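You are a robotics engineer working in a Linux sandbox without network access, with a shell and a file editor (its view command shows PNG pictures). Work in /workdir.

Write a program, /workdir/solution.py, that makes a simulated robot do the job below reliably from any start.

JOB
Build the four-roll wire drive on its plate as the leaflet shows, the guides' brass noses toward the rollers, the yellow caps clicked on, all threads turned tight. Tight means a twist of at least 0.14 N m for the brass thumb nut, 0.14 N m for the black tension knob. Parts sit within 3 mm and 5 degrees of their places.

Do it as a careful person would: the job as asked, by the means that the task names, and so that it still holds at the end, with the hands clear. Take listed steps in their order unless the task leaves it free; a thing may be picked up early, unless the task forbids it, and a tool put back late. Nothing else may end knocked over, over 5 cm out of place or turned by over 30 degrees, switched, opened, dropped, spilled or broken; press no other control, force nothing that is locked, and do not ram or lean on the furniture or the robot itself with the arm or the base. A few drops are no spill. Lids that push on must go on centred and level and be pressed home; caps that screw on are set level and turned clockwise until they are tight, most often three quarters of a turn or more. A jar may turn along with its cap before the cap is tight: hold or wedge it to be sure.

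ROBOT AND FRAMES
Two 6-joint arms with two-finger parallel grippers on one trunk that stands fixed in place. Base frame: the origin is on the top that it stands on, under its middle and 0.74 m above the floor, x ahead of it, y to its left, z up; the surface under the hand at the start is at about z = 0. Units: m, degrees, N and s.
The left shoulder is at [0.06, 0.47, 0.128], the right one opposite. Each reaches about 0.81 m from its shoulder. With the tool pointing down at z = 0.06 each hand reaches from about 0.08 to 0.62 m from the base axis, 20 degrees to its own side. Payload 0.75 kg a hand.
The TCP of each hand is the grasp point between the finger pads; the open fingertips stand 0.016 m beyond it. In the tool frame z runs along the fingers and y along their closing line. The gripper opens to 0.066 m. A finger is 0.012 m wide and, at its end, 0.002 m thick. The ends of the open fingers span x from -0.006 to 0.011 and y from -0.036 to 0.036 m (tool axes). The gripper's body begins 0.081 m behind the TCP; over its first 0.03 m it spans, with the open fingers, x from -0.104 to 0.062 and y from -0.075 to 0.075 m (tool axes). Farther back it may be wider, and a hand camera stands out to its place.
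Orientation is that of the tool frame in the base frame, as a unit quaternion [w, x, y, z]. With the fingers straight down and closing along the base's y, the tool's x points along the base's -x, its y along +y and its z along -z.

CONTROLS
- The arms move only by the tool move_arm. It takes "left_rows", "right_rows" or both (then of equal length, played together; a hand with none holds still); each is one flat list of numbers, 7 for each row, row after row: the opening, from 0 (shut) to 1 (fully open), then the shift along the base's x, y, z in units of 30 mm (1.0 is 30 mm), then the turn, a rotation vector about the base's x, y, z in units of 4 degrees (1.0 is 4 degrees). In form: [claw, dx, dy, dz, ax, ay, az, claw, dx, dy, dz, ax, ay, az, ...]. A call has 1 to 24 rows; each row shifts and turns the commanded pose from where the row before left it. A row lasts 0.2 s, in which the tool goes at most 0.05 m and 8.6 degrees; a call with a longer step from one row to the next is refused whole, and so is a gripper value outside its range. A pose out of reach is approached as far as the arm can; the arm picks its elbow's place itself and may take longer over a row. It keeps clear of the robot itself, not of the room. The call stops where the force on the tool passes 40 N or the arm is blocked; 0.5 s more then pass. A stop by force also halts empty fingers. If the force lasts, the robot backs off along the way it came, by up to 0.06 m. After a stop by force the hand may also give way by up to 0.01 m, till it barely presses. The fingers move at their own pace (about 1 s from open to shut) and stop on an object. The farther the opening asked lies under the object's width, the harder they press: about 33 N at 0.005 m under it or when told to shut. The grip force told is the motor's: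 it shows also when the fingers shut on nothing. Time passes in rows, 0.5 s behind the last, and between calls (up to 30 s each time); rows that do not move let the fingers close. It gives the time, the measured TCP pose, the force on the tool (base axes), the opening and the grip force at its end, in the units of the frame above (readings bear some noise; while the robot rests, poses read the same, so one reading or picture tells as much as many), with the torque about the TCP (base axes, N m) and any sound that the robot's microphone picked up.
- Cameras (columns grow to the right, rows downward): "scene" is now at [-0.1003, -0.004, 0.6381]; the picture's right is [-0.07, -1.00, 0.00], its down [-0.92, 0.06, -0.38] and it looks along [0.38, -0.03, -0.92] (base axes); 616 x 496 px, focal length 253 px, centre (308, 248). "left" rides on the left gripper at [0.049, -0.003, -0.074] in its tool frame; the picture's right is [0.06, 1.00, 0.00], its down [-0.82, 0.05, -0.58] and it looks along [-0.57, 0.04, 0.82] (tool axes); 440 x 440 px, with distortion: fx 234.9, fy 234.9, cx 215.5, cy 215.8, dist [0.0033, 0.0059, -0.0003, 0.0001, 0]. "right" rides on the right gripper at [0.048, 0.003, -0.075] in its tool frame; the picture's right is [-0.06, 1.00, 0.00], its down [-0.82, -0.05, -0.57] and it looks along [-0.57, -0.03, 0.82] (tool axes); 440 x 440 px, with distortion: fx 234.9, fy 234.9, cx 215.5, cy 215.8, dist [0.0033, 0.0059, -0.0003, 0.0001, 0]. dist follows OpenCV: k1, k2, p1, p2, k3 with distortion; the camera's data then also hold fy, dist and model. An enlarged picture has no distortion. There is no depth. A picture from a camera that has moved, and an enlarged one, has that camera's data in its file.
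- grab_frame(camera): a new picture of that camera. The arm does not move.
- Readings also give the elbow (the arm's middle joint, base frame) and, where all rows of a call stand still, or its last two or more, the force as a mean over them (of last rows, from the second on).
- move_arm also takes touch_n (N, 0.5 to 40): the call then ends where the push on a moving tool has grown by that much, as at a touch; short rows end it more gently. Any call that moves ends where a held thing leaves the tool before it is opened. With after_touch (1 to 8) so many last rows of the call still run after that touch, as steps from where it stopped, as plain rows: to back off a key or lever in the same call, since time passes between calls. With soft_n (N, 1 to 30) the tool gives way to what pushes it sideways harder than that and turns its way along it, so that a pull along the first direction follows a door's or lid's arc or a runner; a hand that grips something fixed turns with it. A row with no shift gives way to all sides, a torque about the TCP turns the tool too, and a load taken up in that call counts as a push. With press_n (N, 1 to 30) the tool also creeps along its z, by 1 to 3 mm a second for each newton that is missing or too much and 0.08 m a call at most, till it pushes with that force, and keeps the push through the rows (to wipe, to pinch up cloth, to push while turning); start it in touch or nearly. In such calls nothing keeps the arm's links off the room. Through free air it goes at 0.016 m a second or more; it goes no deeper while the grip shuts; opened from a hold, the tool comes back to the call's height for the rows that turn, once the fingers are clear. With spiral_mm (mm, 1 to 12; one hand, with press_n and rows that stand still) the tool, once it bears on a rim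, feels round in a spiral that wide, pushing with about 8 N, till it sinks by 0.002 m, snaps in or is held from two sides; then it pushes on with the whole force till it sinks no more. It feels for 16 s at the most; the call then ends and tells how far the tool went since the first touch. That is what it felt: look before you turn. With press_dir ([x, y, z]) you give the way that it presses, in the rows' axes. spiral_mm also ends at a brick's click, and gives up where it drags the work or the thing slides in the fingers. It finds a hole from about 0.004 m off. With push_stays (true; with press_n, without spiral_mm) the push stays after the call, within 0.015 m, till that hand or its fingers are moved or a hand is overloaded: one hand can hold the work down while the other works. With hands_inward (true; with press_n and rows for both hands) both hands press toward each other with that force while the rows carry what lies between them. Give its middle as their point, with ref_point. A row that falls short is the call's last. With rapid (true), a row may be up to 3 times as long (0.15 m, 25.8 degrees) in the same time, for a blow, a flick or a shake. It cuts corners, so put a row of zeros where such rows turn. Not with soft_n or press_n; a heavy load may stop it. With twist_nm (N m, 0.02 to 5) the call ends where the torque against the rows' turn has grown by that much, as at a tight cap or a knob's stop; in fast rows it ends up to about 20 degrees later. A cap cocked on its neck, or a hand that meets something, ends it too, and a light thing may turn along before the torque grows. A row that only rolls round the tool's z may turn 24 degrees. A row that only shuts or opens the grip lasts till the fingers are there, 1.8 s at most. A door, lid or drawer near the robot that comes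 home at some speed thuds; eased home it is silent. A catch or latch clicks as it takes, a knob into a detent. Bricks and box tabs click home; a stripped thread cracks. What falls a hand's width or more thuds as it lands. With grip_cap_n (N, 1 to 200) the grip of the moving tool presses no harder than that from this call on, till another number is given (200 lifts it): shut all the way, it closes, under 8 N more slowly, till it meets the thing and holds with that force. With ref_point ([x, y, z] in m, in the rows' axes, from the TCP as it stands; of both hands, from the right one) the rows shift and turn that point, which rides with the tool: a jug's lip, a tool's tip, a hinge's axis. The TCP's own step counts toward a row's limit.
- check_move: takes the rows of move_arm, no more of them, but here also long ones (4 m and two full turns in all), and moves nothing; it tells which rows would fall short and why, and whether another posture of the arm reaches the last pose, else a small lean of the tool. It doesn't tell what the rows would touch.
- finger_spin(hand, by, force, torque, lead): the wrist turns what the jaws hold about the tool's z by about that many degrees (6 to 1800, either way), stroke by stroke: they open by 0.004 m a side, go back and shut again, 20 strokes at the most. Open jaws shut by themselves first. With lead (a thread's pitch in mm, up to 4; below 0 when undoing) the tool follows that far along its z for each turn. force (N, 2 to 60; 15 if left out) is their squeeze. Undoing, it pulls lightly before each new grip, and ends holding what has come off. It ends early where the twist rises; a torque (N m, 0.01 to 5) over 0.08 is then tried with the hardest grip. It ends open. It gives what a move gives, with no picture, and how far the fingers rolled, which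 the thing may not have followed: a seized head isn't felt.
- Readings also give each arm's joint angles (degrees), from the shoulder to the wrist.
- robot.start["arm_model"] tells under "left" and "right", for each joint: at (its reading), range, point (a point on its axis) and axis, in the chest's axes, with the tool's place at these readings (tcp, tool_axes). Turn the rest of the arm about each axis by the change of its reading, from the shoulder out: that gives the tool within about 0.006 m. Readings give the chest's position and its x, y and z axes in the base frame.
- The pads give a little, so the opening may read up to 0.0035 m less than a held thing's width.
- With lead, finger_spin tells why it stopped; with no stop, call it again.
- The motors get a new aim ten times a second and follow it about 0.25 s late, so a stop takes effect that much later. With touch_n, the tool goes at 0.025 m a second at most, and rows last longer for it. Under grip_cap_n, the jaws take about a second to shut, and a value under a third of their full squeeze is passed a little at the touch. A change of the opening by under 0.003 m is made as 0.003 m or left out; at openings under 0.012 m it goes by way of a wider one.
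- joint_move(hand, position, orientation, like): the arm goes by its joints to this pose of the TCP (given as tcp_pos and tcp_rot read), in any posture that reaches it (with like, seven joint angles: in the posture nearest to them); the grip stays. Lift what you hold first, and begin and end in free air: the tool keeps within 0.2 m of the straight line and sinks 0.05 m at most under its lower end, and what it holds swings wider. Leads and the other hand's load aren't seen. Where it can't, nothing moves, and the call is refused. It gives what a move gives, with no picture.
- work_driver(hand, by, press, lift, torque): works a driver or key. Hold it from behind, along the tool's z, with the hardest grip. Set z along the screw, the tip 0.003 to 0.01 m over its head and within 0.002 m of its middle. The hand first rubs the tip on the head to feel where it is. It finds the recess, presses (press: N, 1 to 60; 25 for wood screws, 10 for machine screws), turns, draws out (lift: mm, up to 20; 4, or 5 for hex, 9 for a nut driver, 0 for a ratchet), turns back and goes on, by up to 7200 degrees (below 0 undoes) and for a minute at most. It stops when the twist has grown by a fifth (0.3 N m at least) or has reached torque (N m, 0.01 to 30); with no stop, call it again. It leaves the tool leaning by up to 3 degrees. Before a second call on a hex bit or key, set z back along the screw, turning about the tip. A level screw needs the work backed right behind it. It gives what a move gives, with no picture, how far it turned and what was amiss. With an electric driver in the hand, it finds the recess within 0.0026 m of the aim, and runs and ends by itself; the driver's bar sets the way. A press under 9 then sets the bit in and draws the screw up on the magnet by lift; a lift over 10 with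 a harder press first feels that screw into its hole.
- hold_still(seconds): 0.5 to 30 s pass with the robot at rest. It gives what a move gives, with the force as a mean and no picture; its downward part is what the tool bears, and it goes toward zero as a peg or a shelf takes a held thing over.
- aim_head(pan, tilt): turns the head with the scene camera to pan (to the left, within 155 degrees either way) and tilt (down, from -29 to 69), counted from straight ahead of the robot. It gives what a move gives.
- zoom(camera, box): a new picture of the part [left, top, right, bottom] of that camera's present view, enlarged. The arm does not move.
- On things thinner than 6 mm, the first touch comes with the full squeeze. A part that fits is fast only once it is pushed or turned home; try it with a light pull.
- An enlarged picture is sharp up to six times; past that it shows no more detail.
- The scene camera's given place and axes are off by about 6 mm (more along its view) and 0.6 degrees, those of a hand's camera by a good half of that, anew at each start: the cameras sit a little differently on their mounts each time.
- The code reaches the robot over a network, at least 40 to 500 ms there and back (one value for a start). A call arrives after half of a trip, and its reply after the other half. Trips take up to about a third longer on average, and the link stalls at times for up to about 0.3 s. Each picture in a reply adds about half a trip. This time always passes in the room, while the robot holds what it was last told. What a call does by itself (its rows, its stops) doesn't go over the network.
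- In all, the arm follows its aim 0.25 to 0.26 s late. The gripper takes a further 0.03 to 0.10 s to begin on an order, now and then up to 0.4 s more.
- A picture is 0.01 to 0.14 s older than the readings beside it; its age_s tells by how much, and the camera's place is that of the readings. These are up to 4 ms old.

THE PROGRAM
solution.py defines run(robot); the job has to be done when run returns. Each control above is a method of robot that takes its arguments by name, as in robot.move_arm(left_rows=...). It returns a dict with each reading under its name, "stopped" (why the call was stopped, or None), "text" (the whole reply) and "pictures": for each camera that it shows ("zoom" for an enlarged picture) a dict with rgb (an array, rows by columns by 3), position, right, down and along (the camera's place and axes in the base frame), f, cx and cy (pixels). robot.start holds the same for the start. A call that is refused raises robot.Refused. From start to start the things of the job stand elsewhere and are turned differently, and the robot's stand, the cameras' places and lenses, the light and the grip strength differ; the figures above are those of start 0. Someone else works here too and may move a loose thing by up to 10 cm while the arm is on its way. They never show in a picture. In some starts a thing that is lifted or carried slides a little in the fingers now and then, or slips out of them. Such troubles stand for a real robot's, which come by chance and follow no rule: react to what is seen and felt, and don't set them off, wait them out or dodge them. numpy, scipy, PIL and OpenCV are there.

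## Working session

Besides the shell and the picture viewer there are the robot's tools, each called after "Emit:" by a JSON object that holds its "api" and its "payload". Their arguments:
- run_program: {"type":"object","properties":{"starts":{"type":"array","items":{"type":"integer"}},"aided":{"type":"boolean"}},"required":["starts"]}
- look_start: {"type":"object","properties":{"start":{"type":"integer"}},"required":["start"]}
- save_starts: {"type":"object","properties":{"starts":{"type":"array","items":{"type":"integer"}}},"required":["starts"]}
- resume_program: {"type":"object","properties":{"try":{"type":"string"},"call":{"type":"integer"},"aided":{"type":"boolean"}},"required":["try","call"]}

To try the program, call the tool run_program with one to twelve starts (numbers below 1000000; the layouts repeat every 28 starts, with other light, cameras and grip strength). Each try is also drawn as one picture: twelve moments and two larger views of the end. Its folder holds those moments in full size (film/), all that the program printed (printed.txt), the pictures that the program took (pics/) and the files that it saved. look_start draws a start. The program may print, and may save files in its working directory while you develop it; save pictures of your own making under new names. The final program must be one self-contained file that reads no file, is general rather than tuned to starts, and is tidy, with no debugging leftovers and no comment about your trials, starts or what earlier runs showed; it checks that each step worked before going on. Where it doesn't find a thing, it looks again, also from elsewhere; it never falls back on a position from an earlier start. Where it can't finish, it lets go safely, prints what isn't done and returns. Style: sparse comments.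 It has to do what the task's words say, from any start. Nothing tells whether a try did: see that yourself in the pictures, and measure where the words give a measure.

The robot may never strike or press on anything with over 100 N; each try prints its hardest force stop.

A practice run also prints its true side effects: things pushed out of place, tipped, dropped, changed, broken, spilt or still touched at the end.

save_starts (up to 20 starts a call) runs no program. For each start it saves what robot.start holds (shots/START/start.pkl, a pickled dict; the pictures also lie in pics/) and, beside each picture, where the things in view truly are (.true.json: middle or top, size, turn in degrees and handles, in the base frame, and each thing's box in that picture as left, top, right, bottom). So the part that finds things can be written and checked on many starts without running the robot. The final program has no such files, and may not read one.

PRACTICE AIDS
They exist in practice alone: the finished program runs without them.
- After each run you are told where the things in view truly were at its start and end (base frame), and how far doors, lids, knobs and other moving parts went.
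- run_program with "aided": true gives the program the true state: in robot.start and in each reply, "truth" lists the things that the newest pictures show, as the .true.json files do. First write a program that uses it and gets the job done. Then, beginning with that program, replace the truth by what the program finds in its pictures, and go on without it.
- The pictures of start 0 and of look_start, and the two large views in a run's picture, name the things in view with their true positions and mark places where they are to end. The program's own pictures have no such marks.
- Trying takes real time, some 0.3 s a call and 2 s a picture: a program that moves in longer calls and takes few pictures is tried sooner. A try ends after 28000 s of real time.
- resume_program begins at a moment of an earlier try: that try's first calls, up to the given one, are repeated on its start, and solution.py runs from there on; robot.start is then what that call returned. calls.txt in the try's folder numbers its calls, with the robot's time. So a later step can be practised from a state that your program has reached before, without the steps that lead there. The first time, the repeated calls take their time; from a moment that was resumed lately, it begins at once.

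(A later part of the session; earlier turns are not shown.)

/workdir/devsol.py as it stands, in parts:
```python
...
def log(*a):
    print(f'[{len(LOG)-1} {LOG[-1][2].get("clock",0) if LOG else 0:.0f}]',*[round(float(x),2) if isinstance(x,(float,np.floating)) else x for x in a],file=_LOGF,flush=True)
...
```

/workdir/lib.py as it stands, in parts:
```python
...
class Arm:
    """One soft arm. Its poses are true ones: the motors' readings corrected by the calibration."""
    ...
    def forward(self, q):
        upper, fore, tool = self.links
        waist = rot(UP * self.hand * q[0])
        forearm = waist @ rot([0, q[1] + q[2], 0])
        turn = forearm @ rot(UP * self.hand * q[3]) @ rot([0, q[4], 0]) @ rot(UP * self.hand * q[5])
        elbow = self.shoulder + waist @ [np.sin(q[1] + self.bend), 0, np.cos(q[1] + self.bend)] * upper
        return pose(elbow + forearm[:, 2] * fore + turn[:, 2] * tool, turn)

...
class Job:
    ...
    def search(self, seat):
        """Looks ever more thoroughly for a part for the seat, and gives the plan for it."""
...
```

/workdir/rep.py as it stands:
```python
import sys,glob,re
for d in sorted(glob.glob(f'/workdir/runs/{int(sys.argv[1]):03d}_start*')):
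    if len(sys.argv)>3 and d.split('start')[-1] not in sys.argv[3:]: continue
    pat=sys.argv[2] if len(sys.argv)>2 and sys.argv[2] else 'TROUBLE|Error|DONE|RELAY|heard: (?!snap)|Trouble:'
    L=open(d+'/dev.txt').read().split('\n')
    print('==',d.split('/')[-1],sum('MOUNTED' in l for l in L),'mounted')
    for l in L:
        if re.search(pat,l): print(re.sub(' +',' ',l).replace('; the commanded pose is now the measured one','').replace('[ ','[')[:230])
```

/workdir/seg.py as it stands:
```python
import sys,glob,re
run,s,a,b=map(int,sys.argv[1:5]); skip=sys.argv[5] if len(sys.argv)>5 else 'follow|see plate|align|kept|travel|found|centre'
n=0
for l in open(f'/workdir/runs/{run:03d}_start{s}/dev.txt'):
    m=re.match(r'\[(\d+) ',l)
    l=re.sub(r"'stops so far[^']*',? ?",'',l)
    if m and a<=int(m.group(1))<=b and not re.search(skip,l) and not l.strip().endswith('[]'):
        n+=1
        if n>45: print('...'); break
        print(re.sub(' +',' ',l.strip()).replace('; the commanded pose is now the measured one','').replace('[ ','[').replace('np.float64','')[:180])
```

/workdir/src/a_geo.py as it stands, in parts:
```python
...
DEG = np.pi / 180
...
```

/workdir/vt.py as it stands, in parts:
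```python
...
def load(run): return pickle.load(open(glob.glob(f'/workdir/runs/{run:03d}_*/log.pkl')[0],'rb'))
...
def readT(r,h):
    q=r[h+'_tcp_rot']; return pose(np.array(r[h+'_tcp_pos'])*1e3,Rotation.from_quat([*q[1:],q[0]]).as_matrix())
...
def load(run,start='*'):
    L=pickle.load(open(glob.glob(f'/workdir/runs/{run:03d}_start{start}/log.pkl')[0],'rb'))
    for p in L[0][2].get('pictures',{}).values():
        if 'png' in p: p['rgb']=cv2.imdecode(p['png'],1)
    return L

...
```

```bash
cd /workdir && python rep.py 20 'TROUBLE|Error|DONE|RELAY|UNSEEN|REFUSED' | cut -c1-190 | head -90
```

```text
== 020_start0 9 mounted
[79 130] TROUBLE black hub gear (front left) the right arm did not get there: stopped in row 5 (right hand): the held thing left the tool
[184 0] TROUBLE black hub gear (rear right) the black hub gear is not between the fingers
[190 0] TROUBLE black hub gear (rear right) the black hub gear is not between the fingers
[196 0] TROUBLE black hub gear (rear right) the black hub gear is not between the fingers
[290 444] TROUBLE green pressure roller (rear left) the right arm did not get there: stopped in row 6 (right hand): the held thing left the tool
[304 466] TROUBLE green pressure roller (rear left) the right arm did not get there: stopped in row 6 (right hand): the held thing left the tool
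[398 0] TROUBLE white middle guide (middle) the white middle guide (middle) did not go onto its peg
[414 0] TROUBLE white middle guide (middle) the white middle guide (middle) did not go onto its peg
[416 615] RELAY left [180. -90. 16.] False 180 10
[425 642] TROUBLE white middle guide (middle) the left arm did not get there: stopped in row 14 (left hand): the arm was blocked
[428 650] TROUBLE white middle guide (middle) the left arm did not get there: stopped in row 15 (left hand): the arm was blocked
[431 658] TROUBLE white middle guide (middle) the left arm did not get there: stopped in row 16 (left hand): the arm was blocked
[434 666] TROUBLE white middle guide (middle) the left arm did not get there: stopped in row 16 (left hand): the arm was blocked
[437 673] TROUBLE white middle guide (middle) the left arm did not get there: stopped in row 16 (left hand): the arm was blocked
[440 681] TROUBLE white middle guide (middle) the left arm did not get there: stopped in row 16 (left hand): the arm was blocked
[443 689] TROUBLE white middle guide (middle) the left arm did not get there: stopped in row 16 (left hand): the arm was blocked
== 020_start1 18 mounted
[171 276] TROUBLE red feed roller (front left) the left arm did not get there: stopped in row 6 (left hand): the held thing left the tool
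[484 0] RELAY right [210. -45. 14.5] False 75 0
[581 0] RELAY right [210. -45. 14.5] False 75 0
[801 1376] DONE
== 020_start12 15 mounted
[147 221] TROUBLE black hub gear (rear right) the left arm did not get there: stopped in row 5 (left hand): the held thing left the tool
[333 0] TROUBLE white middle guide (middle) the white middle guide (middle) did not go home
[560 0] REFUSED right [48.25 -347.79 31.26] 2.42 right hand would fall short: row 7, 8 (row 7: the arm would meet the robot's body; short by 0.032 m and 1.0 degrees; no clear post
[561 0] REFUSED right [47.76 -345.96 30.37] 2.32 right hand would fall short: row 7, 8 (row 7: the arm would meet the robot's body; short by 0.031 m and 1.0 degrees; another postu
[566 0] REFUSED right [47.11 -343.55 28.46] 2.69 right hand would fall short: row 7, 8 (row 7: the arm would meet the robot's body; short by 0.029 m and 0.0 degrees; another postu
[601 0] TROUBLE brass thumb nut (front right) no brass thumb nut was found within reach
[642 0] TROUBLE brass thumb nut (front right) no brass thumb nut was found within reach
[683 0] TROUBLE brass thumb nut (front right) no brass thumb nut was found within reach
[724 0] TROUBLE brass thumb nut (front right) no brass thumb nut was found within reach
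[765 0] TROUBLE brass thumb nut (front right) no brass thumb nut was found within reach
[806 0] TROUBLE brass thumb nut (front right) no brass thumb nut was found within reach
[847 0] TROUBLE brass thumb nut (front right) no brass thumb nut was found within reach
[888 0] TROUBLE brass thumb nut (front right) no brass thumb nut was found within reach
[929 0] TROUBLE brass thumb nut (front right) no brass thumb nut was found within reach
== 020_start2 4 mounted
[126 0] REFUSED right [130.76 53.81 28.25] 2.15 right hand would fall short: row 5, 6, 7, 8 (row 5: the arm would meet the other arm; short by 0.038 m and 1.0 degrees; another po
[157 0] REFUSED right [129.74 53.39 28.28] 1.62 right hand would fall short: row 5, 6, 7, 8 (row 5: the arm would meet the other arm; short by 0.028 m and 1.0 degrees; another po
[158 0] REFUSED right [127.67 53.85 28.16] 1.14 right hand would fall short: row 5, 6, 7, 8 (row 5: the arm would meet the other arm; short by 0.023 m and 1.0 degrees; another po
[197 0] TROUBLE black hub gear (rear right) no black hub gear was found within reach
[238 0] TROUBLE black hub gear (rear right) no black hub gear was found within reach
[279 0] TROUBLE black hub gear (rear right) no black hub gear was found within reach
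[320 0] TROUBLE black hub gear (rear right) no black hub gear was found within reach
[361 0] TROUBLE black hub gear (rear right) no black hub gear was found within reach
[402 0] TROUBLE black hub gear (rear right) no black hub gear was found within reach
[443 0] TROUBLE black hub gear (rear right) no black hub gear was found within reach
[484 0] TROUBLE black hub gear (rear right) no black hub gear was found within reach
[525 0] TROUBLE black hub gear (rear right) no black hub gear was found within reach
== 020_start3 18 mounted
[161 0] UNSEEN black hub gear [168.36 33.73 -0.02] 0.94
[770 1103] DONE
== 020_start5 18 mounted
[127 185] TROUBLE black hub gear (rear left) the left arm did not get there: stopped in row 5 (left hand): the held thing left the tool
[221 306] TROUBLE red feed roller (front left) the right arm did not get there: out of reach
[693 0] TROUBLE black tension knob (left) the black tension knob (left) did not go onto its peg
[711 0] TROUBLE black tension knob (left) the black tension knob (left) did not go onto its peg
[713 993] RELAY left [135. 165. 16.] False 285 0
[890 1299] DONE
== 020_start8 18 mounted
[178 258] TROUBLE red feed roller (front left) the right arm did not get there: stopped in row 5 (right hand): the held thing left the tool
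[260 375] TROUBLE green pressure roller (rear left) the left arm did not get there: stopped in row 5 (left hand): the held thing left the tool
[418 0] RELAY right [180. 0. 6.5] False 90 0
[521 0] RELAY right [180. 0. 14.5] False 90 0
[818 1320] DONE
== 020_start9 18 mounted
[240 0] REFUSED left [134.17 -206.61 17.63] 9.42 left hand would fall short: row 4, 5, 6, 7, 8 (row 4: the arm would meet the other arm; short by 0.004 m and 0.0 degrees; another 
[241 0] REFUSED left [133.18 -206.74 17.63] 9.16 left hand would fall short: row 4, 5, 6, 7, 8 (row 4: the arm would meet the other arm; short by 0.007 m and 1.0 degrees; another 
[242 0] REFUSED left [135.17 -206.74 17.63] 6.37 left hand would fall short: row 5, 6, 7, 8 (row 5: the arm would meet the other arm; short by 0.177 m and 22.0 degrees; another po
[508 0] RELAY right [180. 0. 14.5] False 90 0
[634 878] TROUBLE brass thumb nut (front right) the brass thumb nut (front right) could not be lined up
[803 1160] TROUBLE black tension knob (right) the black tension knob (right) could not be lined up
[873 1285] DONE
```

```bash
cd /workdir && python seg.py 020 0 380 432 'see plate|follow|hold kept' | cut -c1-250 | head -70
```

```text
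[381 0] align [-0.28 0.36] 10.45 0.13
[383 0] align [-0.3 0.66] 6.33 0.22
[385 0] align [-1.07 1.98] 0.14 0.26
[387 0] align [-1.13 1.83] 10.77 0.23
[389 0] align [-1.33 1.63] 0.13 0.21
[391 0] align [-0.36 0.76] 13.56 0.33
[393 0] align [-0.74 0.45] -0.56 0.28
[394 589] PUSH white middle guide (middle) [-2.43 -2.07 13.11 0.25 -1.34 -0.36] [-1. -0.5 -0.6]
[396 594] WIGGLE 2 [-4.39 -3.66 10.14 0.3 -0.92 -0.02] [-0.1 0.9 0.9]
[397 0] hold 7 0.73 250 [-1.33 -0.17 -4.04 0.01 0. 0.09] width 12.5
[398 0] ENTERED 10 [-4.07 -2.71 10.17 0.47 -1.06 0.12] [-0.1 0.9 0.9]
[398 0] TROUBLE white middle guide (middle) the white middle guide (middle) did not go onto its peg
[400 598] travel left [(24.0), (24.0), (24.0), (24.0), (24.0)]
[402 0] hold 7 0.76 261 [-1.33 -0.11 -4.06 0.07 -0.09 0.3 ] width 12.5
[403 0] align [-4.65 0.93] 16.45 -1.04
[405 0] align [-0.29 0.3 ] 11.26 0.32
[407 0] align [-0.51 -0.81] 5.9 0.34
[409 0] align [-0.14 -0.26] 9.28 0.42
[411 0] align [-0.48 -0. ] -0.87 0.0
[412 611] PUSH white middle guide (middle) [-3.07 -2.14 13.21 1.8 -0.41 0.06] [0.3 -0.3 2.8]
[413 0] hold 7 0.74 253 [-1.36 -0.12 -3.98 0.04 -0.01 0.33] width 12.5
[414 0] ENTERED 10 [0.36 -0.37 10.05 2.34 -1.39 -0. ] [0.3 -0.3 2.8]
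[414 0] TROUBLE white middle guide (middle) the white middle guide (middle) did not go onto its peg
[416 615] RELAY left [180. -90. 16.] False 180 10
[416 615] travel left [(24.0), (24.0), (24.0), (24.0), (24.0)]
[419 0] hold 7 0.74 251 [-1.08 -0.15 -4.47 0. 0.19 0.21] width 12.5
[423 634] plan white middle guide (middle) right [180. -90. 0.] pick 0 0 12.0 30.0
[423 634] travel left [(24.0), (24.0), (24.0), (24.0), (24.0)]
[425 642] TEXT move_arm ['stopped in row 14 (left hand): the arm was blocked']
[425 642] TROUBLE white middle guide (middle) the left arm did not get there: stopped in row 14 (left hand): the arm was blocked
[427 645] travel left [(24.0), (24.0), (24.0), (24.0), (24.0)]
[428 650] TEXT move_arm ['stopped in row 15 (left hand): the arm was blocked']
[428 650] TROUBLE white middle guide (middle) the left arm did not get there: stopped in row 15 (left hand): the arm was blocked
[430 653] travel left [(24.0), (24.0), (24.0), (24.0), (24.0)]
[431 658] TEXT move_arm ['stopped in row 16 (left hand): the arm was blocked']
[431 658] TROUBLE white middle guide (middle) the left arm did not get there: stopped in row 16 (left hand): the arm was blocked
```

View /workdir/runs/020_start0/film.png

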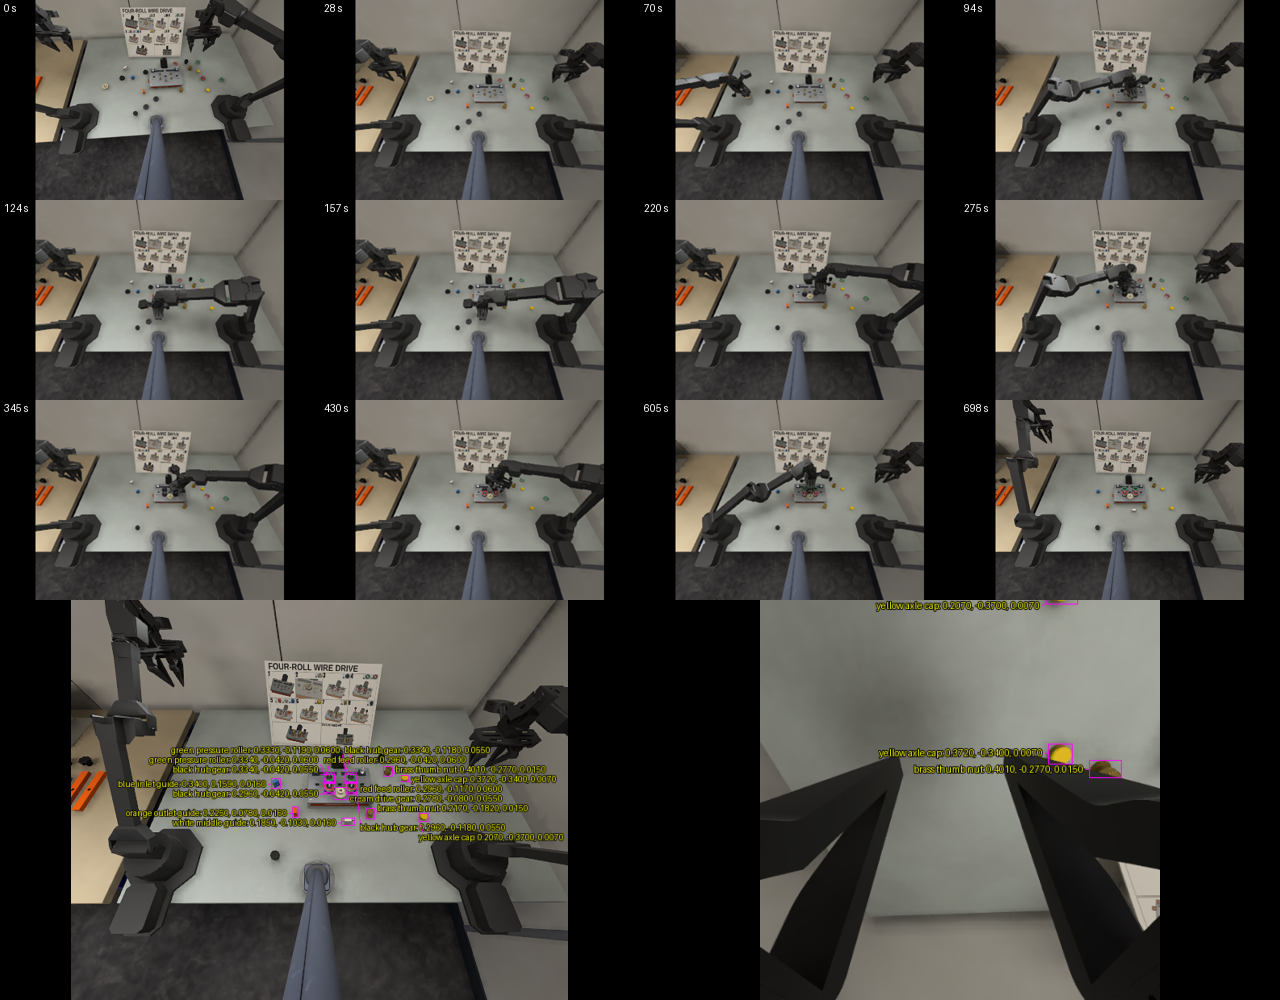

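```bash
cd /workdir && cat vt.py | head -40; python - <<'E'
import pickle,numpy as np
L=pickle.load(open('runs/020_start0/log.pkl','rb'))
for i in list(range(419,432))+list(range(443,len(L))):
    n,k,r=L[i]
    if 'left_tcp_pos' in r: print(i,n,len(k.get('left_rows',[]))//7,r['left_tcp_pos'],r['left_joint angles'],r['left_ft_force'],r['stopped'])
E
python seg.py 020 0 380 396 'see plate|hold kept' | cut -c1-220 | head -20
```

```text
from lib import *
import pickle,glob
from PIL import Image
np.set_printoptions(suppress=True,precision=2,linewidth=220)
def load(run): return pickle.load(open(glob.glob(f'/workdir/runs/{run:03d}_*/log.pkl')[0],'rb'))
def pic(e): return list(e[2]['pictures'].values())[0]
def tile(ims,cols,out,labels=None):
    w=max(i.shape[1] for i in ims); h=max(i.shape[0] for i in ims)
    rows=(len(ims)+cols-1)//cols
    o=np.zeros((h*rows,w*cols,3),np.uint8)
    for k,i in enumerate(ims):
        i=np.ascontiguousarray(i).copy()
        if labels is not None: cv2.putText(i,str(labels[k]),(3,14),0,0.5,(255,255,0),1)
        o[(k//cols)*h:(k//cols)*h+i.shape[0],(k%cols)*w:(k%cols)*w+i.shape[1]]=i
    Image.fromarray(o).save('/workdir/v/'+out+'.png')
def draw(view,fits,s=1,gam=0.7):
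    im=cv2.resize((255*(view.rgb/255.)**gam).astype('u1'),None,fx=s,fy=s)
    for f in fits:
        if not hasattr(f,'line'): continue
        px=(view.project(apply(f.T,f.line.points))+0.5)*s-0.5
        for p,g in zip(np.round(px).astype(int),f.good):
            if 0<=p[1]<im.shape[0] and 0<=p[0]<im.shape[1]: im[p[1],p[0]]=(0,255,0) if g else (255,0,255)
    return im
def readT(r,h):
    q=r[h+'_tcp_rot']; return pose(np.array(r[h+'_tcp_pos'])*1e3,Rotation.from_quat([*q[1:],q[0]]).as_matrix())
def pic(e):
    p=dict(list(e[2]['pictures'].values())[0])
    if 'png' in p: p['rgb']=cv2.imdecode(p['png'],1)
    return p

def load(run,start='*'):
    L=pickle.load(open(glob.glob(f'/workdir/runs/{run:03d}_start{start}/log.pkl')[0],'rb'))
    for p in L[0][2].get('pictures',{}).values():
        if 'png' in p: p['rgb']=cv2.imdecode(p['png'],1)
    return L

import lib
lib.log=lambda *a:None
class Replay:
    class Refused(Exception): pass
420 move_arm 14 [0.1866, -0.118, 0.1093] [76.1, 66.2, 0.0, 1.9, 5.5, 104.8, -15.6] [1.1, -3.2, 2.4] None
421 move_arm 24 [0.1856, -0.1133, 0.0351] [76.0, 71.5, 0.0, 5.5, 5.7, 102.7, -15.9] [-0.7, 3.6, 1.2] None
422 move_arm 1 [0.1857, -0.1122, 0.0299] [76.0, 71.5, 0.0, 6.6, 5.6, 102.3, -15.9] [-0.8, 3.4, -2.1] None
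423 move_arm 8 [0.189, -0.1175, 0.0621] [75.8, 70.6, 0.0, 2.1, 5.7, 103.8, -15.6] [1.4, -3.8, -0.2] None
424 move_arm 14 [0.4581, 0.1444, 0.242] [37.7, 52.5, 0.0, 1.2, 5.0, 126.8, -6.8] [-3.9, 3.6, -6.0] None
425 move_arm 14 [0.5675, 0.4335, 0.2604] [2.5, 50.1, 0.0, 1.9, 5.0, 126.8, 1.9] [0.6, 0.3, 0.3] stopped in row 14 (left hand): the arm was blocked; the commanded pose is now the measured one
426 move_arm 6 [0.567, 0.4341, 0.2709] [2.5, 48.5, 0.0, 2.6, 4.8, 125.8, 1.8] [0.0, -0.1, 0.1] None
427 joint_move 0 [0.5728, 0.4325, 0.277] [2.5, 48.2, 0.0, 2.0, 5.1, 124.0, 1.8] [4.3, 0.2, 5.0] None
428 move_arm 15 [0.564, 0.4508, 0.2768] [0.5, 48.2, 0.0, 2.0, 5.2, 126.7, 1.0] [-3.5, 0.4, -3.2] stopped in row 15 (left hand): the arm was blocked; the commanded pose is now the measured one
429 move_arm 6 [0.5619, 0.451, 0.2914] [0.5, 46.3, 0.0, 2.6, 5.2, 125.8, 0.9] [2.7, 0.2, 3.0] None
430 joint_move 0 [0.5686, 0.4497, 0.2978] [0.5, 45.9, 0.0, 2.0, 5.5, 123.6, 1.0] [4.4, -0.7, 4.9] None
431 move_arm 16 [0.5637, 0.4561, 0.2793] [-0.2, 47.9, 0.0, 2.0, 5.6, 126.7, 0.8] [-4.2, -0.6, -3.0] stopped in row 16 (left hand): the arm was blocked; the commanded pose is now the measured one
443 move_arm 16 [0.563, 0.4578, 0.2819] [-0.5, 47.5, 0.0, 2.2, 5.7, 126.6, 0.9] [-4.0, -0.6, -3.7] stopped in row 16 (left hand): the arm was blocked; the commanded pose is now the measured one
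444 move_arm 6 [0.5601, 0.458, 0.2978] [-0.5, 45.3, 0.0, 3.2, 5.7, 125.6, 0.9] [4.5, -1.6, 4.3] None
445 joint_move 0 [0.5664, 0.4564, 0.3026] [-0.5, 45.4, 0.0, 2.0, 6.1, 123.8, 1.1] [5.0, -0.5, 4.4] None
446 joint_move 0 [0.5698, 0.4562, 0.2981] [-0.5, 46.0, 0.0, 1.9, 6.2, 123.3, 1.5] [3.7, 0.2, 3.8] None
447 joint_move 0 [0.565, 0.4557, 0.2733] [-0.2, 48.8, 0.0, 1.6, 5.8, 126.9, 1.5] [1.4, -1.0, 2.1] None
448 joint_move 0 [0.5651, 0.4556, 0.2732] [-0.2, 48.8, 0.0, 1.6, 5.8, 126.9, 1.5] [1.8, -0.3, 2.6] None
449 joint_move 0 [0.5651, 0.4556, 0.2731] [-0.2, 48.8, 0.0, 1.6, 5.8, 126.9, 1.5] [1.8, 0.4, 2.5] None
[380 575] follow left 1 q [63. 53. 31. 7. 85. -29.] way [0. 0. 0. 0. 1. 0.] lag [0.34 1.57 -1.18 -0.06 1.15 -0.01] dq [-0.02 0.15 -1.43 0.02 0.95 -0.14] err [0.46 -0.68 6.12]
[381 0] align [-0.28 0.36] 10.45 0.13
[382 578] follow left 3 q [63. 54. 29. 7. 87. -29.] way [0. 1. 0. 0. 1. 0.] lag [0.36 1.32 -1.35 -0.06 1.11 -0.12] dq [0. 0.69 -1.59 0.02 0.87 -0.25] err [0.38 -1.09 1.44]
[383 0] align [-0.3 0.66] 6.33 0.22
[384 580] follow left 3 q [63. 55. 28. 7. 87. -29.] way [0. 0. 0. 0. 1. 0.] lag [0.38 2.6 -0.86 -0.13 0.5 -0.09] dq [0.02 1.13 -1.1 -0.05 0.21 -0.21] err [0.67 -1.47 -5.83]
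[385 0] align [-1.07 1.98] 0.14 0.26
[386 581] follow left 1 q [63. 55. 26. 7. 88. -29.] way [0. -1. 0. 0. 1. 0.] lag [0.34 2.44 -1.28 -0.14 0.8 0.12] dq [-0.02 0.24 -1.52 -0.05 0.48 -0.01] err [1.34 -1.92 5.97]
[387 0] align [-1.13 1.83] 10.77 0.23
[388 583] follow left 1 q [63. 57. 24. 7. 90. -29.] way [0. 1. 0. 0. 1. 0.] lag [0.34 1.99 -1.27 -0.14 0.76 -0.04] dq [-0.02 1.25 -1.51 -0.06 0.4 -0.17] err [1.18 -1.46 -4.95]
[389 0] align [-1.33 1.63] 0.13 0.21
[390 585] follow left 3 q [63. 57. 22. 7. 91. -29.] way [0. -1. 0. 1. 1. 0.] lag [0.38 2.52 -1.8 -0.22 1.41 -0.18] dq [0.03 0.23 -2.05 -0.03 0.99 -0.31] err [0.55 -1.47 8.65]
[391 0] align [-0.36 0.76] 13.56 0.33
[392 587] follow left 3 q [63. 60. 18. 7. 93. -29.] way [0. 1. 0. 0. 1. 0.] lag [0.35 2.83 -2.73 -0.21 1.75 0.21] dq [-0.01 1.98 -2.97 -0.13 1.3 0.08] err [1.16 -1.04 -5.1 ]
[393 0] align [-0.74 0.45] -0.56 0.28
[394 589] follow left 2 q [63. 62. 14. 7. 95. -29.] way [0. 1. 0. 0. 0. 0.] lag [0.32 2.06 -3.64 -0.06 2.02 0.11] dq [-0.04 1.1 -3.89 0.03 1.62 -0.02] err [1.43 -2.07 9.21]
[394 589] PUSH white middle guide (middle) [-2.43 -2.07 13.11 0.25 -1.34 -0.36] [-1. -0.5 -0.6]
[396 594] WIGGLE 2 [-4.39 -3.66 10.14 0.3 -0.92 -0.02] [-0.1 0.9 0.9]
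```

```bash
cd /workdir && grep -n "follow left" runs/020_start0/dev.txt | awk -F'[][]' '{print $2,"|",$4,"|",$8}' | sed 's/  */ /g' | tail -42 | cut -c1-120; python - <<'E'
import pickle,numpy as np
L=pickle.load(open('runs/020_start0/log.pkl','rb'))
for i in (424,427,447,448):
    n,k,r=L[i]; print(i,n,{a:np.round(b,2) for a,b in k.items() if a in('position','like')},[l for l in r['text'].split('\n') if not l.startswith(('clock','left_','right_','chest','head pan'))])
print(L[0][2]['arm_model']['left']['range'])
E
```

```text
66 104 | 68. 48. 39. 4. 83. -9. | 0.21 1.19 0.17 0.06 0.33 -0.44
69 111 | -0. -23. 118. 3. 83. -3. | 0.73 0.7 -0.03 0.18 0.23 -0.04
151 246 | 38. 3. 118. 4. 48. -11. | 0.21 0.25 -0.35 -0.08 0.59 0.41
153 249 | 38. 8. 121. 5. 40. -11. | 0.55 0.12 -0.07 -0.08 0.45 0.52
155 251 | 38. 8. 121. 5. 40. -11. | 0.28 0.38 0.3 -0.2 0.3 0.28
156 252 | 38. 8. 121. 5. 40. -11. | 0.29 1.31 0.35 -0.03 -0.03 0.04
158 256 | 38. 3. 118. 4. 47. -11. | 0.3 1.44 0.73 0.03 0.2 0.54
160 261 | 63. 42. 48. -3. 79. 32. | -0.02 2.62 -0.54 -0. 0.31 -0.23
163 263 | 63. 42. 48. -3. 79. 32. | 0.28 1.32 0.06 0.06 0.11 0.01
165 265 | 63. 43. 47. -3. 80. 32. | 0.26 1.24 -0.34 0.14 0.27 0.04
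167 267 | 63. 43. 46. -3. 81. 32. | 0.26 2.44 -0.53 -0.04 0.81 -0.03
169 270 | 63. 46. 46. -3. 81. 32. | 0.25 1.18 -0.56 -0.09 0.57 0.07
172 272 | 63. 44. 52. -3. 75. 32. | -0.08 2.6 -0.8 0.07 0.7 -0.14
178 282 | 63. 44. 46. -3. 81. 32. | 0.24 2.48 0.26 -0.03 0.26 0.56
180 288 | 0. -24. 119. 3. 83. -2. | 1.18 0.32 0.07 -0.18 0.17 1. 
364 554 | 34. 15. 101. 6. 53. -21. | 0.13 -0.04 0.24 -0.16 0.18 0.33
366 557 | 33. 19. 102. 6. 47. -21. | 0.55 0.22 -0.17 -0.22 0.47 0.5 
368 559 | 33. 20. 102. 6. 47. -21. | 0.32 -0.12 0.4 -0.47 0.18 0.16
369 560 | 33. 20. 102. 6. 48. -20. | 0.39 -0.06 0.28 -0.29 0.58 0.19
370 562 | 33. 20. 102. 6. 47. -20. | 0.28 0.28 0.25 -0.07 0.53 0.19
371 563 | 33. 19. 102. 7. 47. -20. | 0.33 1.24 0.34 -0.11 0.27 0.09
373 566 | 33. 16. 100. 6. 53. -20. | 0.01 1.64 0.67 0.03 -0.07 0.03
375 571 | 63. 52. 34. 7. 84. -29. | 0.3 0.73 0.01 -0.03 0.49 -0.14
378 574 | 63. 53. 33. 7. 84. -29. | 0.31 0.96 -0.41 -0.02 0.32 -0.07
380 575 | 63. 53. 31. 7. 85. -29. | 0.34 1.57 -1.18 -0.06 1.15 -0.01
382 578 | 63. 54. 29. 7. 87. -29. | 0.36 1.32 -1.35 -0.06 1.11 -0.12
384 580 | 63. 55. 28. 7. 87. -29. | 0.38 2.6 -0.86 -0.13 0.5 -0.09
386 581 | 63. 55. 26. 7. 88. -29. | 0.34 2.44 -1.28 -0.14 0.8 0.12
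388 583 | 63. 57. 24. 7. 90. -29. | 0.34 1.99 -1.27 -0.14 0.76 -0.04
390 585 | 63. 57. 22. 7. 91. -29. | 0.38 2.52 -1.8 -0.22 1.41 -0.18
392 587 | 63. 60. 18. 7. 93. -29. | 0.35 2.83 -2.73 -0.21 1.75 0.21
394 589 | 63. 62. 14. 7. 95. -29. | 0.32 2.06 -3.64 -0.06 2.02 0.11
401 600 | 63. 67. 1. 8. 101. -27. | -0.26 16.73 -32.33 0.17 18.35 1.88
404 603 | 63. 68. 1. 9. 102. -28. | 0.32 10.34 -19.44 -0.05 10.13 1.63
406 605 | 63. 67. 4. 8. 101. -28. | 0.34 9.44 -16.47 -0.05 8.86 1.38
408 607 | 63. 66. 4. 9. 101. -28. | 0.33 8.39 -13.76 -0.09 7.36 1.03
410 609 | 63. 67. 6. 9. 100. -28. | 0.33 7.97 -12.36 0.01 6.47 0.71
412 611 | 63. 64. 10. 9. 97. -28. | 0.25 3.44 -5.94 0.12 2.75 0.53
417 621 | 76. 62. 2. 6. 109. -16. | -0.93 22.51 -55.36 0.37 38.27 1.72
420 625 | 76. 66. 2. 6. 105. -16. | -0.55 25.81 -59.8 0.06 40.25 2.16
421 631 | 76. 72. 5. 6. 103. -16. | 0.13 -0.92 3.6 0.17 -1.58 0.02
423 634 | 76. 71. 2. 6. 104. -16. | 0.44 20.13 -36.01 -0.05 20.54 1.98
424 move_arm {} ["left joints allow a turn about the tool's z of: [160.0, -180.0]"]
427 joint_move {'position': array([0.57, 0.43, 0.28]), 'like': array([  2.66,  29.87,   0.  ,  36.69,   4.59, 104.25,   1.04])} ['stops so far: 1']
447 joint_move {'position': array([0.3 , 0.46, 0.2 ]), 'like': array([ -0.35, -22.7 ,   0.  , 118.3 ,   2.85,  83.21,  -3.04])} ['stops so far: 7']
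448 joint_move {'position': array([ 0.29, -0.47,  0.2 ]), 'like': array([ -1.7 , -23.26,   0.  , 118.01,   2.92,  86.19,  -0.4 ])} ['stops so far: 7']
[[-175.0, 175.0], [-104.0, 70.0], [0.0, 0.0], [2.0, 178.0], [-175.0, 175.0], [-105.0, 126.0], [-175.0, 175.0]]
```

```bash
cd /workdir && sed -n 40,80p vt.py; cat > t41.py <<'E'
from vt import *
import sys
for st in (0,5,9,12):
    L=load(20,st)
    class R: start=L[0][2]
    for side in ('left','right'):
        a=Arm(R,side,[])
        if st==0: print(L[0][2]['arm_model'][side]['point'],L[0][2]['arm_model'][side]['tcp'],L[0][2]['arm_model'][side]['tool_axes'],L[0][2]['arm_model'][side]['at'])
        Q=[];Ts=[]
        for n,k,r in L:
            if n=='move_arm' and side+'_rows' in k:
                Q.append(np.array(r[side+'_joint angles'])[[0,1,3,4,5,6]]*DEG); Ts.append(readT(r,side))
        Q=Q[::2];Ts=Ts[::2]
        x0=np.r_[a.shoulder,a.links,a.bend/DEG]
        def f(x):
            a.shoulder,a.links,a.bend=x[:3],x[3:6],x[6]*DEG
            return np.concatenate([(a.forward(q)-T)[:3,3] for q,T in zip(Q,Ts)])
        e0=f(x0).reshape(-1,3)
        x=least_squares(f,x0).x
        print(st,side,len(Q),x0,'->',x,e0.mean(0),f(x).std().round(2))
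E
python t41.py
```

```text
    class Refused(Exception): pass
    def __init__(s,L): s.L=L; s.i=0; s.start=L[0][2]
    def __getattr__(s,n):
        if n.startswith('__'): raise AttributeError(n)
        def f(**k):
            s.i+=1
            while s.L[s.i][0]!=n: s.i+=1
            e=s.L[s.i]; r=dict(e[2])
            if n=='zoom': r['pictures']={'zoom':pic(e)}
            return r
        return f
def replay(run,start):
    """Job after set_up, cached."""
    import os
    L=load(run,start); j=Job(Replay(L)); j.bench.set_up(); return L,j
def handview(L,i,arm):
    k=i-1
    while arm.side+'_width' not in L[k][2]: k-=1
    arm.read(L[k][2]); arm.robot.i=i-1; return arm.look()
def flat(view,T,z,half=27,res=0.08,rings=(),gain=None):
    """picture laid on plane z of the part at camera pose T"""
    import copy; v=copy.copy(view); v.pose=inv(T); xs=np.arange(-half,half,res)
    im=from_above(v,v.rgb,z,xs,xs); lo,hi=np.percentile(im,[1,97 if gain is None else gain]); im=np.clip((im-lo)/(hi-lo)*255,0,255).astype('u1'); c=len(xs)//2
    for r in range(1,int(half)):
        for dx,dy in((1,0),(-1,0),(0,1),(0,-1)):
            cv2.circle(im,(int(round(c+dx*r/res)),int(round(c+dy*r/res))),2 if r%5==0 else 1,(255,0,0) if r%5==0 else (0,255,0),-1)
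    return im
def commands(L,arm):
    """yields (index, joint commands of rows, q after (reading), precise q or None)"""
    aim=None
    for i,(n,k,r) in enumerate(L):
        if n=='joint_move' and k['hand']==arm.side:
            o=k['orientation']; aim=pose(np.array(k['position'])*1e3,Rotation.from_quat([*o[1:],o[0]]).as_matrix())
        if n=='move_arm' and arm.side+'_rows' in k:
            C=[]
            for row in np.reshape(k[arm.side+'_rows'],(-1,7)):
                aim=pose(aim[:3,3]+row[1:4]*30,rot(row[4:]*4*DEG)@aim[:3,:3]); C.append(arm.inverse(aim))
            arm.read(r); q=arm.q; p=None
            if i+1<len(L) and L[i+1][0]=='zoom' and L[i+1][1]['camera']==arm.side:
                P=L[i+1][2]['pictures']['zoom']; ax=np.array([P[k] for k in ("right","down","along")],float).T
                p=arm.inverse(pose(np.array(P['position'])*1e3,Rotation.from_matrix(ax).as_matrix())@inv(arm.reported_mount))
[[0.06, 0.47, -0.048], [0.06, 0.47, 0.0], [0.06, 0.47, 0.0], [0.0994, 0.4698, 0.3033], [0.2993, 0.4688, 0.3066], [0.3993, 0.4683, 0.3082], [0.3972, 0.4685, 0.2035]] [0.3954, 0.4687, 0.1085] [[-0.9998, -0.0009, 0.019], [-0.0008, 1.0, 0.0021], [-0.019, 0.0021, -0.9998]] [0.29, -3.83, 0.0, 92.9, -0.12, 92.06, 0.29]
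0 left 48 [ 60.1  470.1  127.9  305.85 299.94 199.74  11.23] -> [ 60.04 470.02 128.38 305.81 300.1  200.03  11.23] [-0.02  0.19 -0.17] 0.27
[[0.06, -0.47, -0.048], [0.06, -0.47, 0.0], [0.06, -0.47, 0.0], [0.1077, -0.4315, 0.2997], [0.2632, -0.306, 0.31], [0.3409, -0.2433, 0.3152], [0.3391, -0.2445, 0.2105]] [0.3375, -0.2456, 0.1155] [[-0.9999, -0.0033, 0.0165], [-0.0035, 0.9999, -0.0116], [-0.0164, -0.0117, -0.9998]] [38.91, 0.34, 0.0, 86.69, 0.1, 94.15, 38.67]
0 right 76 [  60.1  -469.9   127.9   305.9   300.07  199.74   11.22] -> [  59.93 -470.04  128.29  305.79  300.17  199.9    11.22] [ 0.13  0.09 -0.09] 0.26
5 left 126 [ 60.   470.   128.   305.86 299.99 199.74  11.22] -> [ 60.05 469.99 128.18 305.91 299.89 199.94  11.25] [-0.07  0.03  0.  ] 0.25
5 right 165 [  60.   -470.    128.    305.91  300.01  199.84   11.23] -> [  59.96 -469.99  127.73  305.77  300.07  199.29   11.23] [-0.    0.02 -0.15] 0.26
9 left 141 [ 60.   470.1  127.9  305.83 300.05 199.72  11.22] -> [ 60.09 469.88 128.16 305.76 299.83 199.82  11.24] [-0.01  0.12 -0.1 ] 0.26
9 right 146 [  60.   -469.9   127.9   305.84  299.99  199.74   11.22] -> [  59.99 -470.1   128.38  305.88  299.99  200.06   11.25] [-0.07  0.07 -0.08] 0.29
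12 left 109 [ 60.   470.   128.1  305.84 300.03 199.75  11.22] -> [ 59.96 470.02 128.08 305.9  300.02 199.82  11.24] [-0.03  0.07  0.1 ] 0.25
12 right 170 [  60.   -470.    128.1   305.92  300.01  199.74   11.23] -> [  60.07 -469.96  127.82  305.85  300.02  199.57   11.22] [-0.05  0.02  0.16] 0.25
```

```bash
cd /workdir && cat > t42.py <<'E'
import sys,re,glob,numpy as np
np.set_printoptions(suppress=True,precision=2,linewidth=220)
for d in sorted(glob.glob('runs/020_start*')+glob.glob('runs/017_start*')):
    D={'left':[],'right':[]}
    for l in open(d+'/dev.txt'):
        m=re.search(r'follow (\w+) (\d+) q \[(.*?)\] way \[(.*?)\] lag \[(.*?)\] dq \[(.*?)\]',l)
        if m: D[m[1]].append([np.array(x.split(),float) for x in m.groups()[2:]])
    for s,v in D.items():
        v=np.array(v); out=[]
        for lo,hi in ((0,30),(30,40),(40,50),(50,65),(65,85),(85,110),(110,170)):
            k=(v[:,0,2]>=lo)&(v[:,0,2]<hi)
            out.append(f'{np.median(v[k,2,2]):5.2f}({k.sum():2d})' if k.sum() else '    -    ')
        print(d[5:].ljust(12),s[0],' '.join(out))
E
python t42.py
```

```text
017_start12  l     -      0.36( 9)  0.14(18)  1.02( 3)  0.35(10)  0.20( 9)  0.22(14)
017_start12  r     -         -      1.56( 5)  0.85( 9)  0.62(43)  0.63(48)  0.57(35)
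017_start4   l     -     -0.14( 5)  0.09(18)  0.49(35)  0.30( 5)  0.47( 9)  0.24(30)
017_start4   r     -         -      0.25(15)  0.63(37)  0.56(45)  0.85( 3)  0.37(36)
017_start5   l     -         -      0.18( 1)  0.78(16)  0.61(33)  0.24(15)  0.44(35)
017_start5   r -0.06( 4) -0.09(15)  0.66(13)  0.66(10)  0.38(47)  0.45( 5)  0.57(205)
017_start7   l -0.96( 2) -0.98( 5) -0.64( 9)  0.40(40)  0.02(29)  0.34(134)  0.28(52)
017_start7   r     -      1.60( 1)  0.93( 8)  0.96( 3)     -      0.82(20)  0.33( 8)
020_start0   l -5.94(17) -0.20( 4)  0.06(15)  0.42( 4)     -      0.28( 7)  0.23(16)
020_start0   r -0.49( 1) -0.03( 3)  0.30( 5)  0.37( 8)  0.47(27)  0.35(48)  0.18(15)
020_start1   l     -      0.55( 8)  0.95( 8)  1.18(39)  0.78(38)  0.71(88)  0.47(39)
020_start1   r     -      0.67( 3)  0.42( 9)  0.50( 8)     -      0.30(21)  0.07( 4)
020_start12  l     -      1.12( 9)  0.50(32)  0.83(13)  1.04(15)  0.61(27)  0.18(88)
020_start12  r -1.01( 3)  1.31( 6)  0.23( 7)  1.09(11)  0.53(48)  0.42(57)  0.25(100)
020_start2   l -2.01( 7)  0.71( 2)     -      0.83( 9)  0.56(17)  0.58(40) -0.03(77)
020_start2   r -0.07( 2)  0.81(14)  0.62( 1)  0.67(18)  1.15( 9)  0.95(13)  0.15(70)
020_start3   l  0.07( 3)  0.47( 5)     -      0.36(10)  0.57(50)  0.47(16)  0.30(36)
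020_start3   r     -      0.56(13)  0.12( 5)  0.61(12)  0.58(50)  0.58( 7)  0.34(37)
020_start5   l     -         -         -      0.54(29)  0.62(21)  0.52(38)  0.35(54)
020_start5   r -4.13( 3)  0.49(29)  0.58( 9)  0.51(15)  0.47(45)  1.34( 1)  0.51(37)
020_start8   l     -         -         -      0.62( 9)  0.62(46)  0.54(58)  0.48(41)
020_start8   r  0.33( 2)  0.29(19)  0.58(36)  0.68(10)  0.60(12)  0.28( 9)  0.29(27)
020_start9   l     -      1.15( 2)  0.79( 7)  0.49(13)  0.41(52)  0.25(29)  0.20(32)
020_start9   r -2.84( 6)  0.48(33)  0.70(42)  0.76(35)  0.55( 8)  0.66(10)  0.48(26)
```

```bash
cd /workdir && ls exp; cat exp/reach*.py 2>/dev/null | head -50; head -c 3500 runs/018_start*/dev.txt; grep REFUSED runs/020_start12/dev.txt | cut -c1-250; python - <<'E'
import pickle
L=pickle.load(open('/workdir/runs/020_start12/log.pkl','rb'))
for i in (560,561,566): print(L[i][2]['text'][:700])
E
```

```text
base.py
dev.py
e1.py
e10.py
e2.py
e3.py
e4.py
e5.py
e6.py
e7.py
e8.py
e9.py
full.py
kin.py
reach2.py
tip.py

def run(robot):
    robot=Proxy(robot)
    try:
        arm=Arm(robot,'right',[]); arm.jump(tool_at((120,-250,200),70))
        def check(T,opening=0.5):
            rows=[]; aim=arm.aim
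            for G in (raised(T,200-T[2,3]),T):
                rows+=[opening,*((G-aim)[:3,3]/30),*(rotvec(G[:3,:3]@aim[:3,:3].T)/(4*DEG))]; aim=G
            r=robot.check_move(right_rows=[float(x) for x in rows]); return r
        r=check(tool_at((46,-349,32),97,-30)); log(r)
        r=check(tool_at((146,-249,32),97,0)); log(r)
        out=[]
        rng=np.random.default_rng(0)
        for k in range(700):
            d=rng.uniform(-30,125); dist=rng.uniform(105,200); z=rng.choice([18,32,32,75,150]); tw=rng.uniform(-150,150); lean=rng.choice([0,0,10,-10,20,-20,30,-30,-45,50])
            T=tool_at(arm.out_at(d,dist,z),d+tw,lean); op=rng.choice([0.45,1.0])
            out.append((T,op,check(T,op)['text']))
        for turn in range(-60,270,30):
            for lean in (0,10,-10,20,-20,30,-30,-45,50):
                T=tool_at((46,-349,20),turn,lean)@pose((0,0,-12)); out.append((T,0.45,check(T,0.45)['text']))
        pickle.dump(out,open('reach.pkl','wb'))
    except Exception: log(traceback.format_exc())
    finally: dump()
[2 0] {'stopped': None, 'text': "right hand would fall short: row 2 (row 2: the arm would meet the robot's body; short by 0.071 m and 0.0 degrees; no clear posture reaches the last pose from here; it does with the tool turned by [-2.0, 13.0, -8.0] degrees about the base axes)", 'right hand would fall short': "row 2 (row 2: the arm would meet the robot's body; short by 0.071 m and 0.0 degrees; no clear posture reaches the last pose from here; it does with the tool turned by [-2.0, 13.0, -8.0] degrees about the base axes)", 'truth': [{'name': 'cream drive gear', 'centre': [0.154, 0.023, 0.011], 'size': [0.043, 0.043, 0.022], 'yaw': -38.0, 'tilt': 0, 'foot_top_z': [0.0, 0.022]}, {'name': 'black hub gear', 'centre': [0.378, -0.006, 0.011], 'size': [0.036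, 0.036, 0.022], 'yaw': -101.0, 'tilt': 0, 'foot_top_z': [0.0, 0.022]}, {'name': 'red feed roller', 'centre': [0.333, -0.439, 0.006], 'size': [0.037, 0.037, 0.012], 'yaw': -37.0, 'tilt': 0, 'foot_top_z': [0.0, 0.012]}, {'name': 'black hub gear', 'centre': [0.374, 0.172, 0.011], 'size': [0.036, 0.036, 0.022], 'yaw': -145.0, 'tilt': 0, 'foot_top_z': [0.0, 0.022]}, {'name': 'red feed roller', 'centre': [0.461, -0.281, 0.006], 'size': [0.037, 0.037, 0.012], 'yaw': -109.0, 'tilt': 0, 'foot_top_z': [0.0, 0.012]}, {'name': 'black hub gear', 'centre': [0.303, 0.111, 0.011], 'size': [0.036, 0.036, 0.022], 'yaw': -94.0, 'tilt': 0, 'foot_top_z': [0.0, 0.022]}, {'name': 'green pressure roller', 'centre': [0.23, -0.421, 0.006], 'size': [0.037, 0.037, 0.012], 'yaw': 57.0, 'tilt': 0, 'foot_top_z': [0.0, 0.012]}, {'name': 'black hub gear', 'centre': [0.267, 0.271, 0.011], 'size': [0.036, 0.036, 0.022], 'yaw': 170.0, 'tilt': 0, 'foot_top_z': [0.0, 0.022]}, {'name': 'green pressure roller', 'centre': [0.106, -0.071, 0.006], 'size': [0.037, 0.037, 0.012], 'yaw': 73.0, 'tilt': 0, 'foot_top_z': [0.0, 0.012]}, {'name': 'blue inlet guide', 'centre': [0.196, 0.092, 0.016], 'size': [0.032, 0.014, 0.032], 'yaw': 30.0, 'tilt': 0, 'foot_top_z': [0.0, 0.032]}, {'name': 'white middle guide', 'centre': [0.158, 0.167, 0.016], 'size': [0.041, 0.014, 0.032], 'yaw': 141.0, 'tilt': 0, 'foot_top_z': [0.0, 0.032]}, {'name': 'orange outlet guide', 'centre': [0.084, 0.132, 0.016], 'size': [0.032, 0.014, 0.032], 'yaw': -84.0, 'tilt': 0, 'foot_top_z': [0.0, 0.032]}, {'name': 'brass thumb nut', 'centre': [0.275, -0.298, 0.015], 'size': [0.027, 0.027, 0.029], 'yaw': -117.0, 'tilt': 0, 'foot_top_z': [0.0, 0.029]}, {'name': 'brass thumb nut', 'centre': [0.046, -0.349, 0.015], 'size': [0.027, 0.027, 0.029], 'yaw': 24.0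, 'tilt': 0, 'foot_top_z': [0.0, 0.029]}, {'name': 'yellow axle cap', 'centre': [0.469, -0.466, 0.007], 'size': [0.026, 0.026, 0.013], 'yaw': -114.0, 'tilt': 0, 'foot_top_z': [0.0, 0.013]}, {'name': 'yellow axle cap', 'centre': [0.062, -0.164, 0.007], 'size': [0.026, 0.026, 0.013], 'yaw': 14.0, 'tilt': 0, 'foot_top_z': [0.0, 0.013]}], 'pictures': {}}
[3 0] {'stopped': None, 'text': 'every row is in reach', 'every row is in reach': '', 'truth': [{'name': 'cream drive gear', 'centre': [0.154, 0.023, 0.011], 'size': [0.043, 0.043, 0.022], 'yaw': -38.0, 'tilt': 0, 'foot_top_z': [0.0, 0.022]}, {'name': 'black hub gear', 'centre': [0.378, -0.006, 0.011], 'size': [0.036, 0.036, 0.022], 'yaw': -101.0, 'tilt': 0, 'foot_top_z': [0.0, 0.022]}, {'name': 'red feed roller', 'centre': [0.333, -0.439, 0.006], 'size': [0.037, 0.037, 0.012], 'yaw': -37.0, 'tilt': 0, 'foot_top_z': [0.0, 0.012]}, {'name': 'black hub gear', 'centre': [0.374, 0.[560 0] REFUSED right [  48.25 -347.79   31.26] 2.42 right hand would fall short: row 7, 8 (row 7: the arm would meet the robot's body; short by 0.032 m and 1.0 degrees; no clear post
[561 0] REFUSED right [  47.76 -345.96   30.37] 2.32 right hand would fall short: row 7, 8 (row 7: the arm would meet the robot's body; short by 0.031 m and 1.0 degrees; another postu
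[566 0] REFUSED right [  47.11 -343.55   28.46] 2.69 right hand would fall short: row 7, 8 (row 7: the arm would meet the robot's body; short by 0.029 m and 0.0 degrees; another postu
right hand would fall short: row 7, 8 (row 7: the arm would meet the robot's body; short by 0.032 m and 1.0 degrees; no clear posture reaches the last pose from here; it does with the tool turned by [-4.0, 28.0, -10.0] degrees about the base axes)
right hand would fall short: row 7, 8 (row 7: the arm would meet the robot's body; short by 0.031 m and 1.0 degrees; another posture of the arm reaches the last pose)
right hand would fall short: row 7, 8 (row 7: the arm would meet the robot's body; short by 0.029 m and 0.0 degrees; another posture of the arm reaches the last pose)
```

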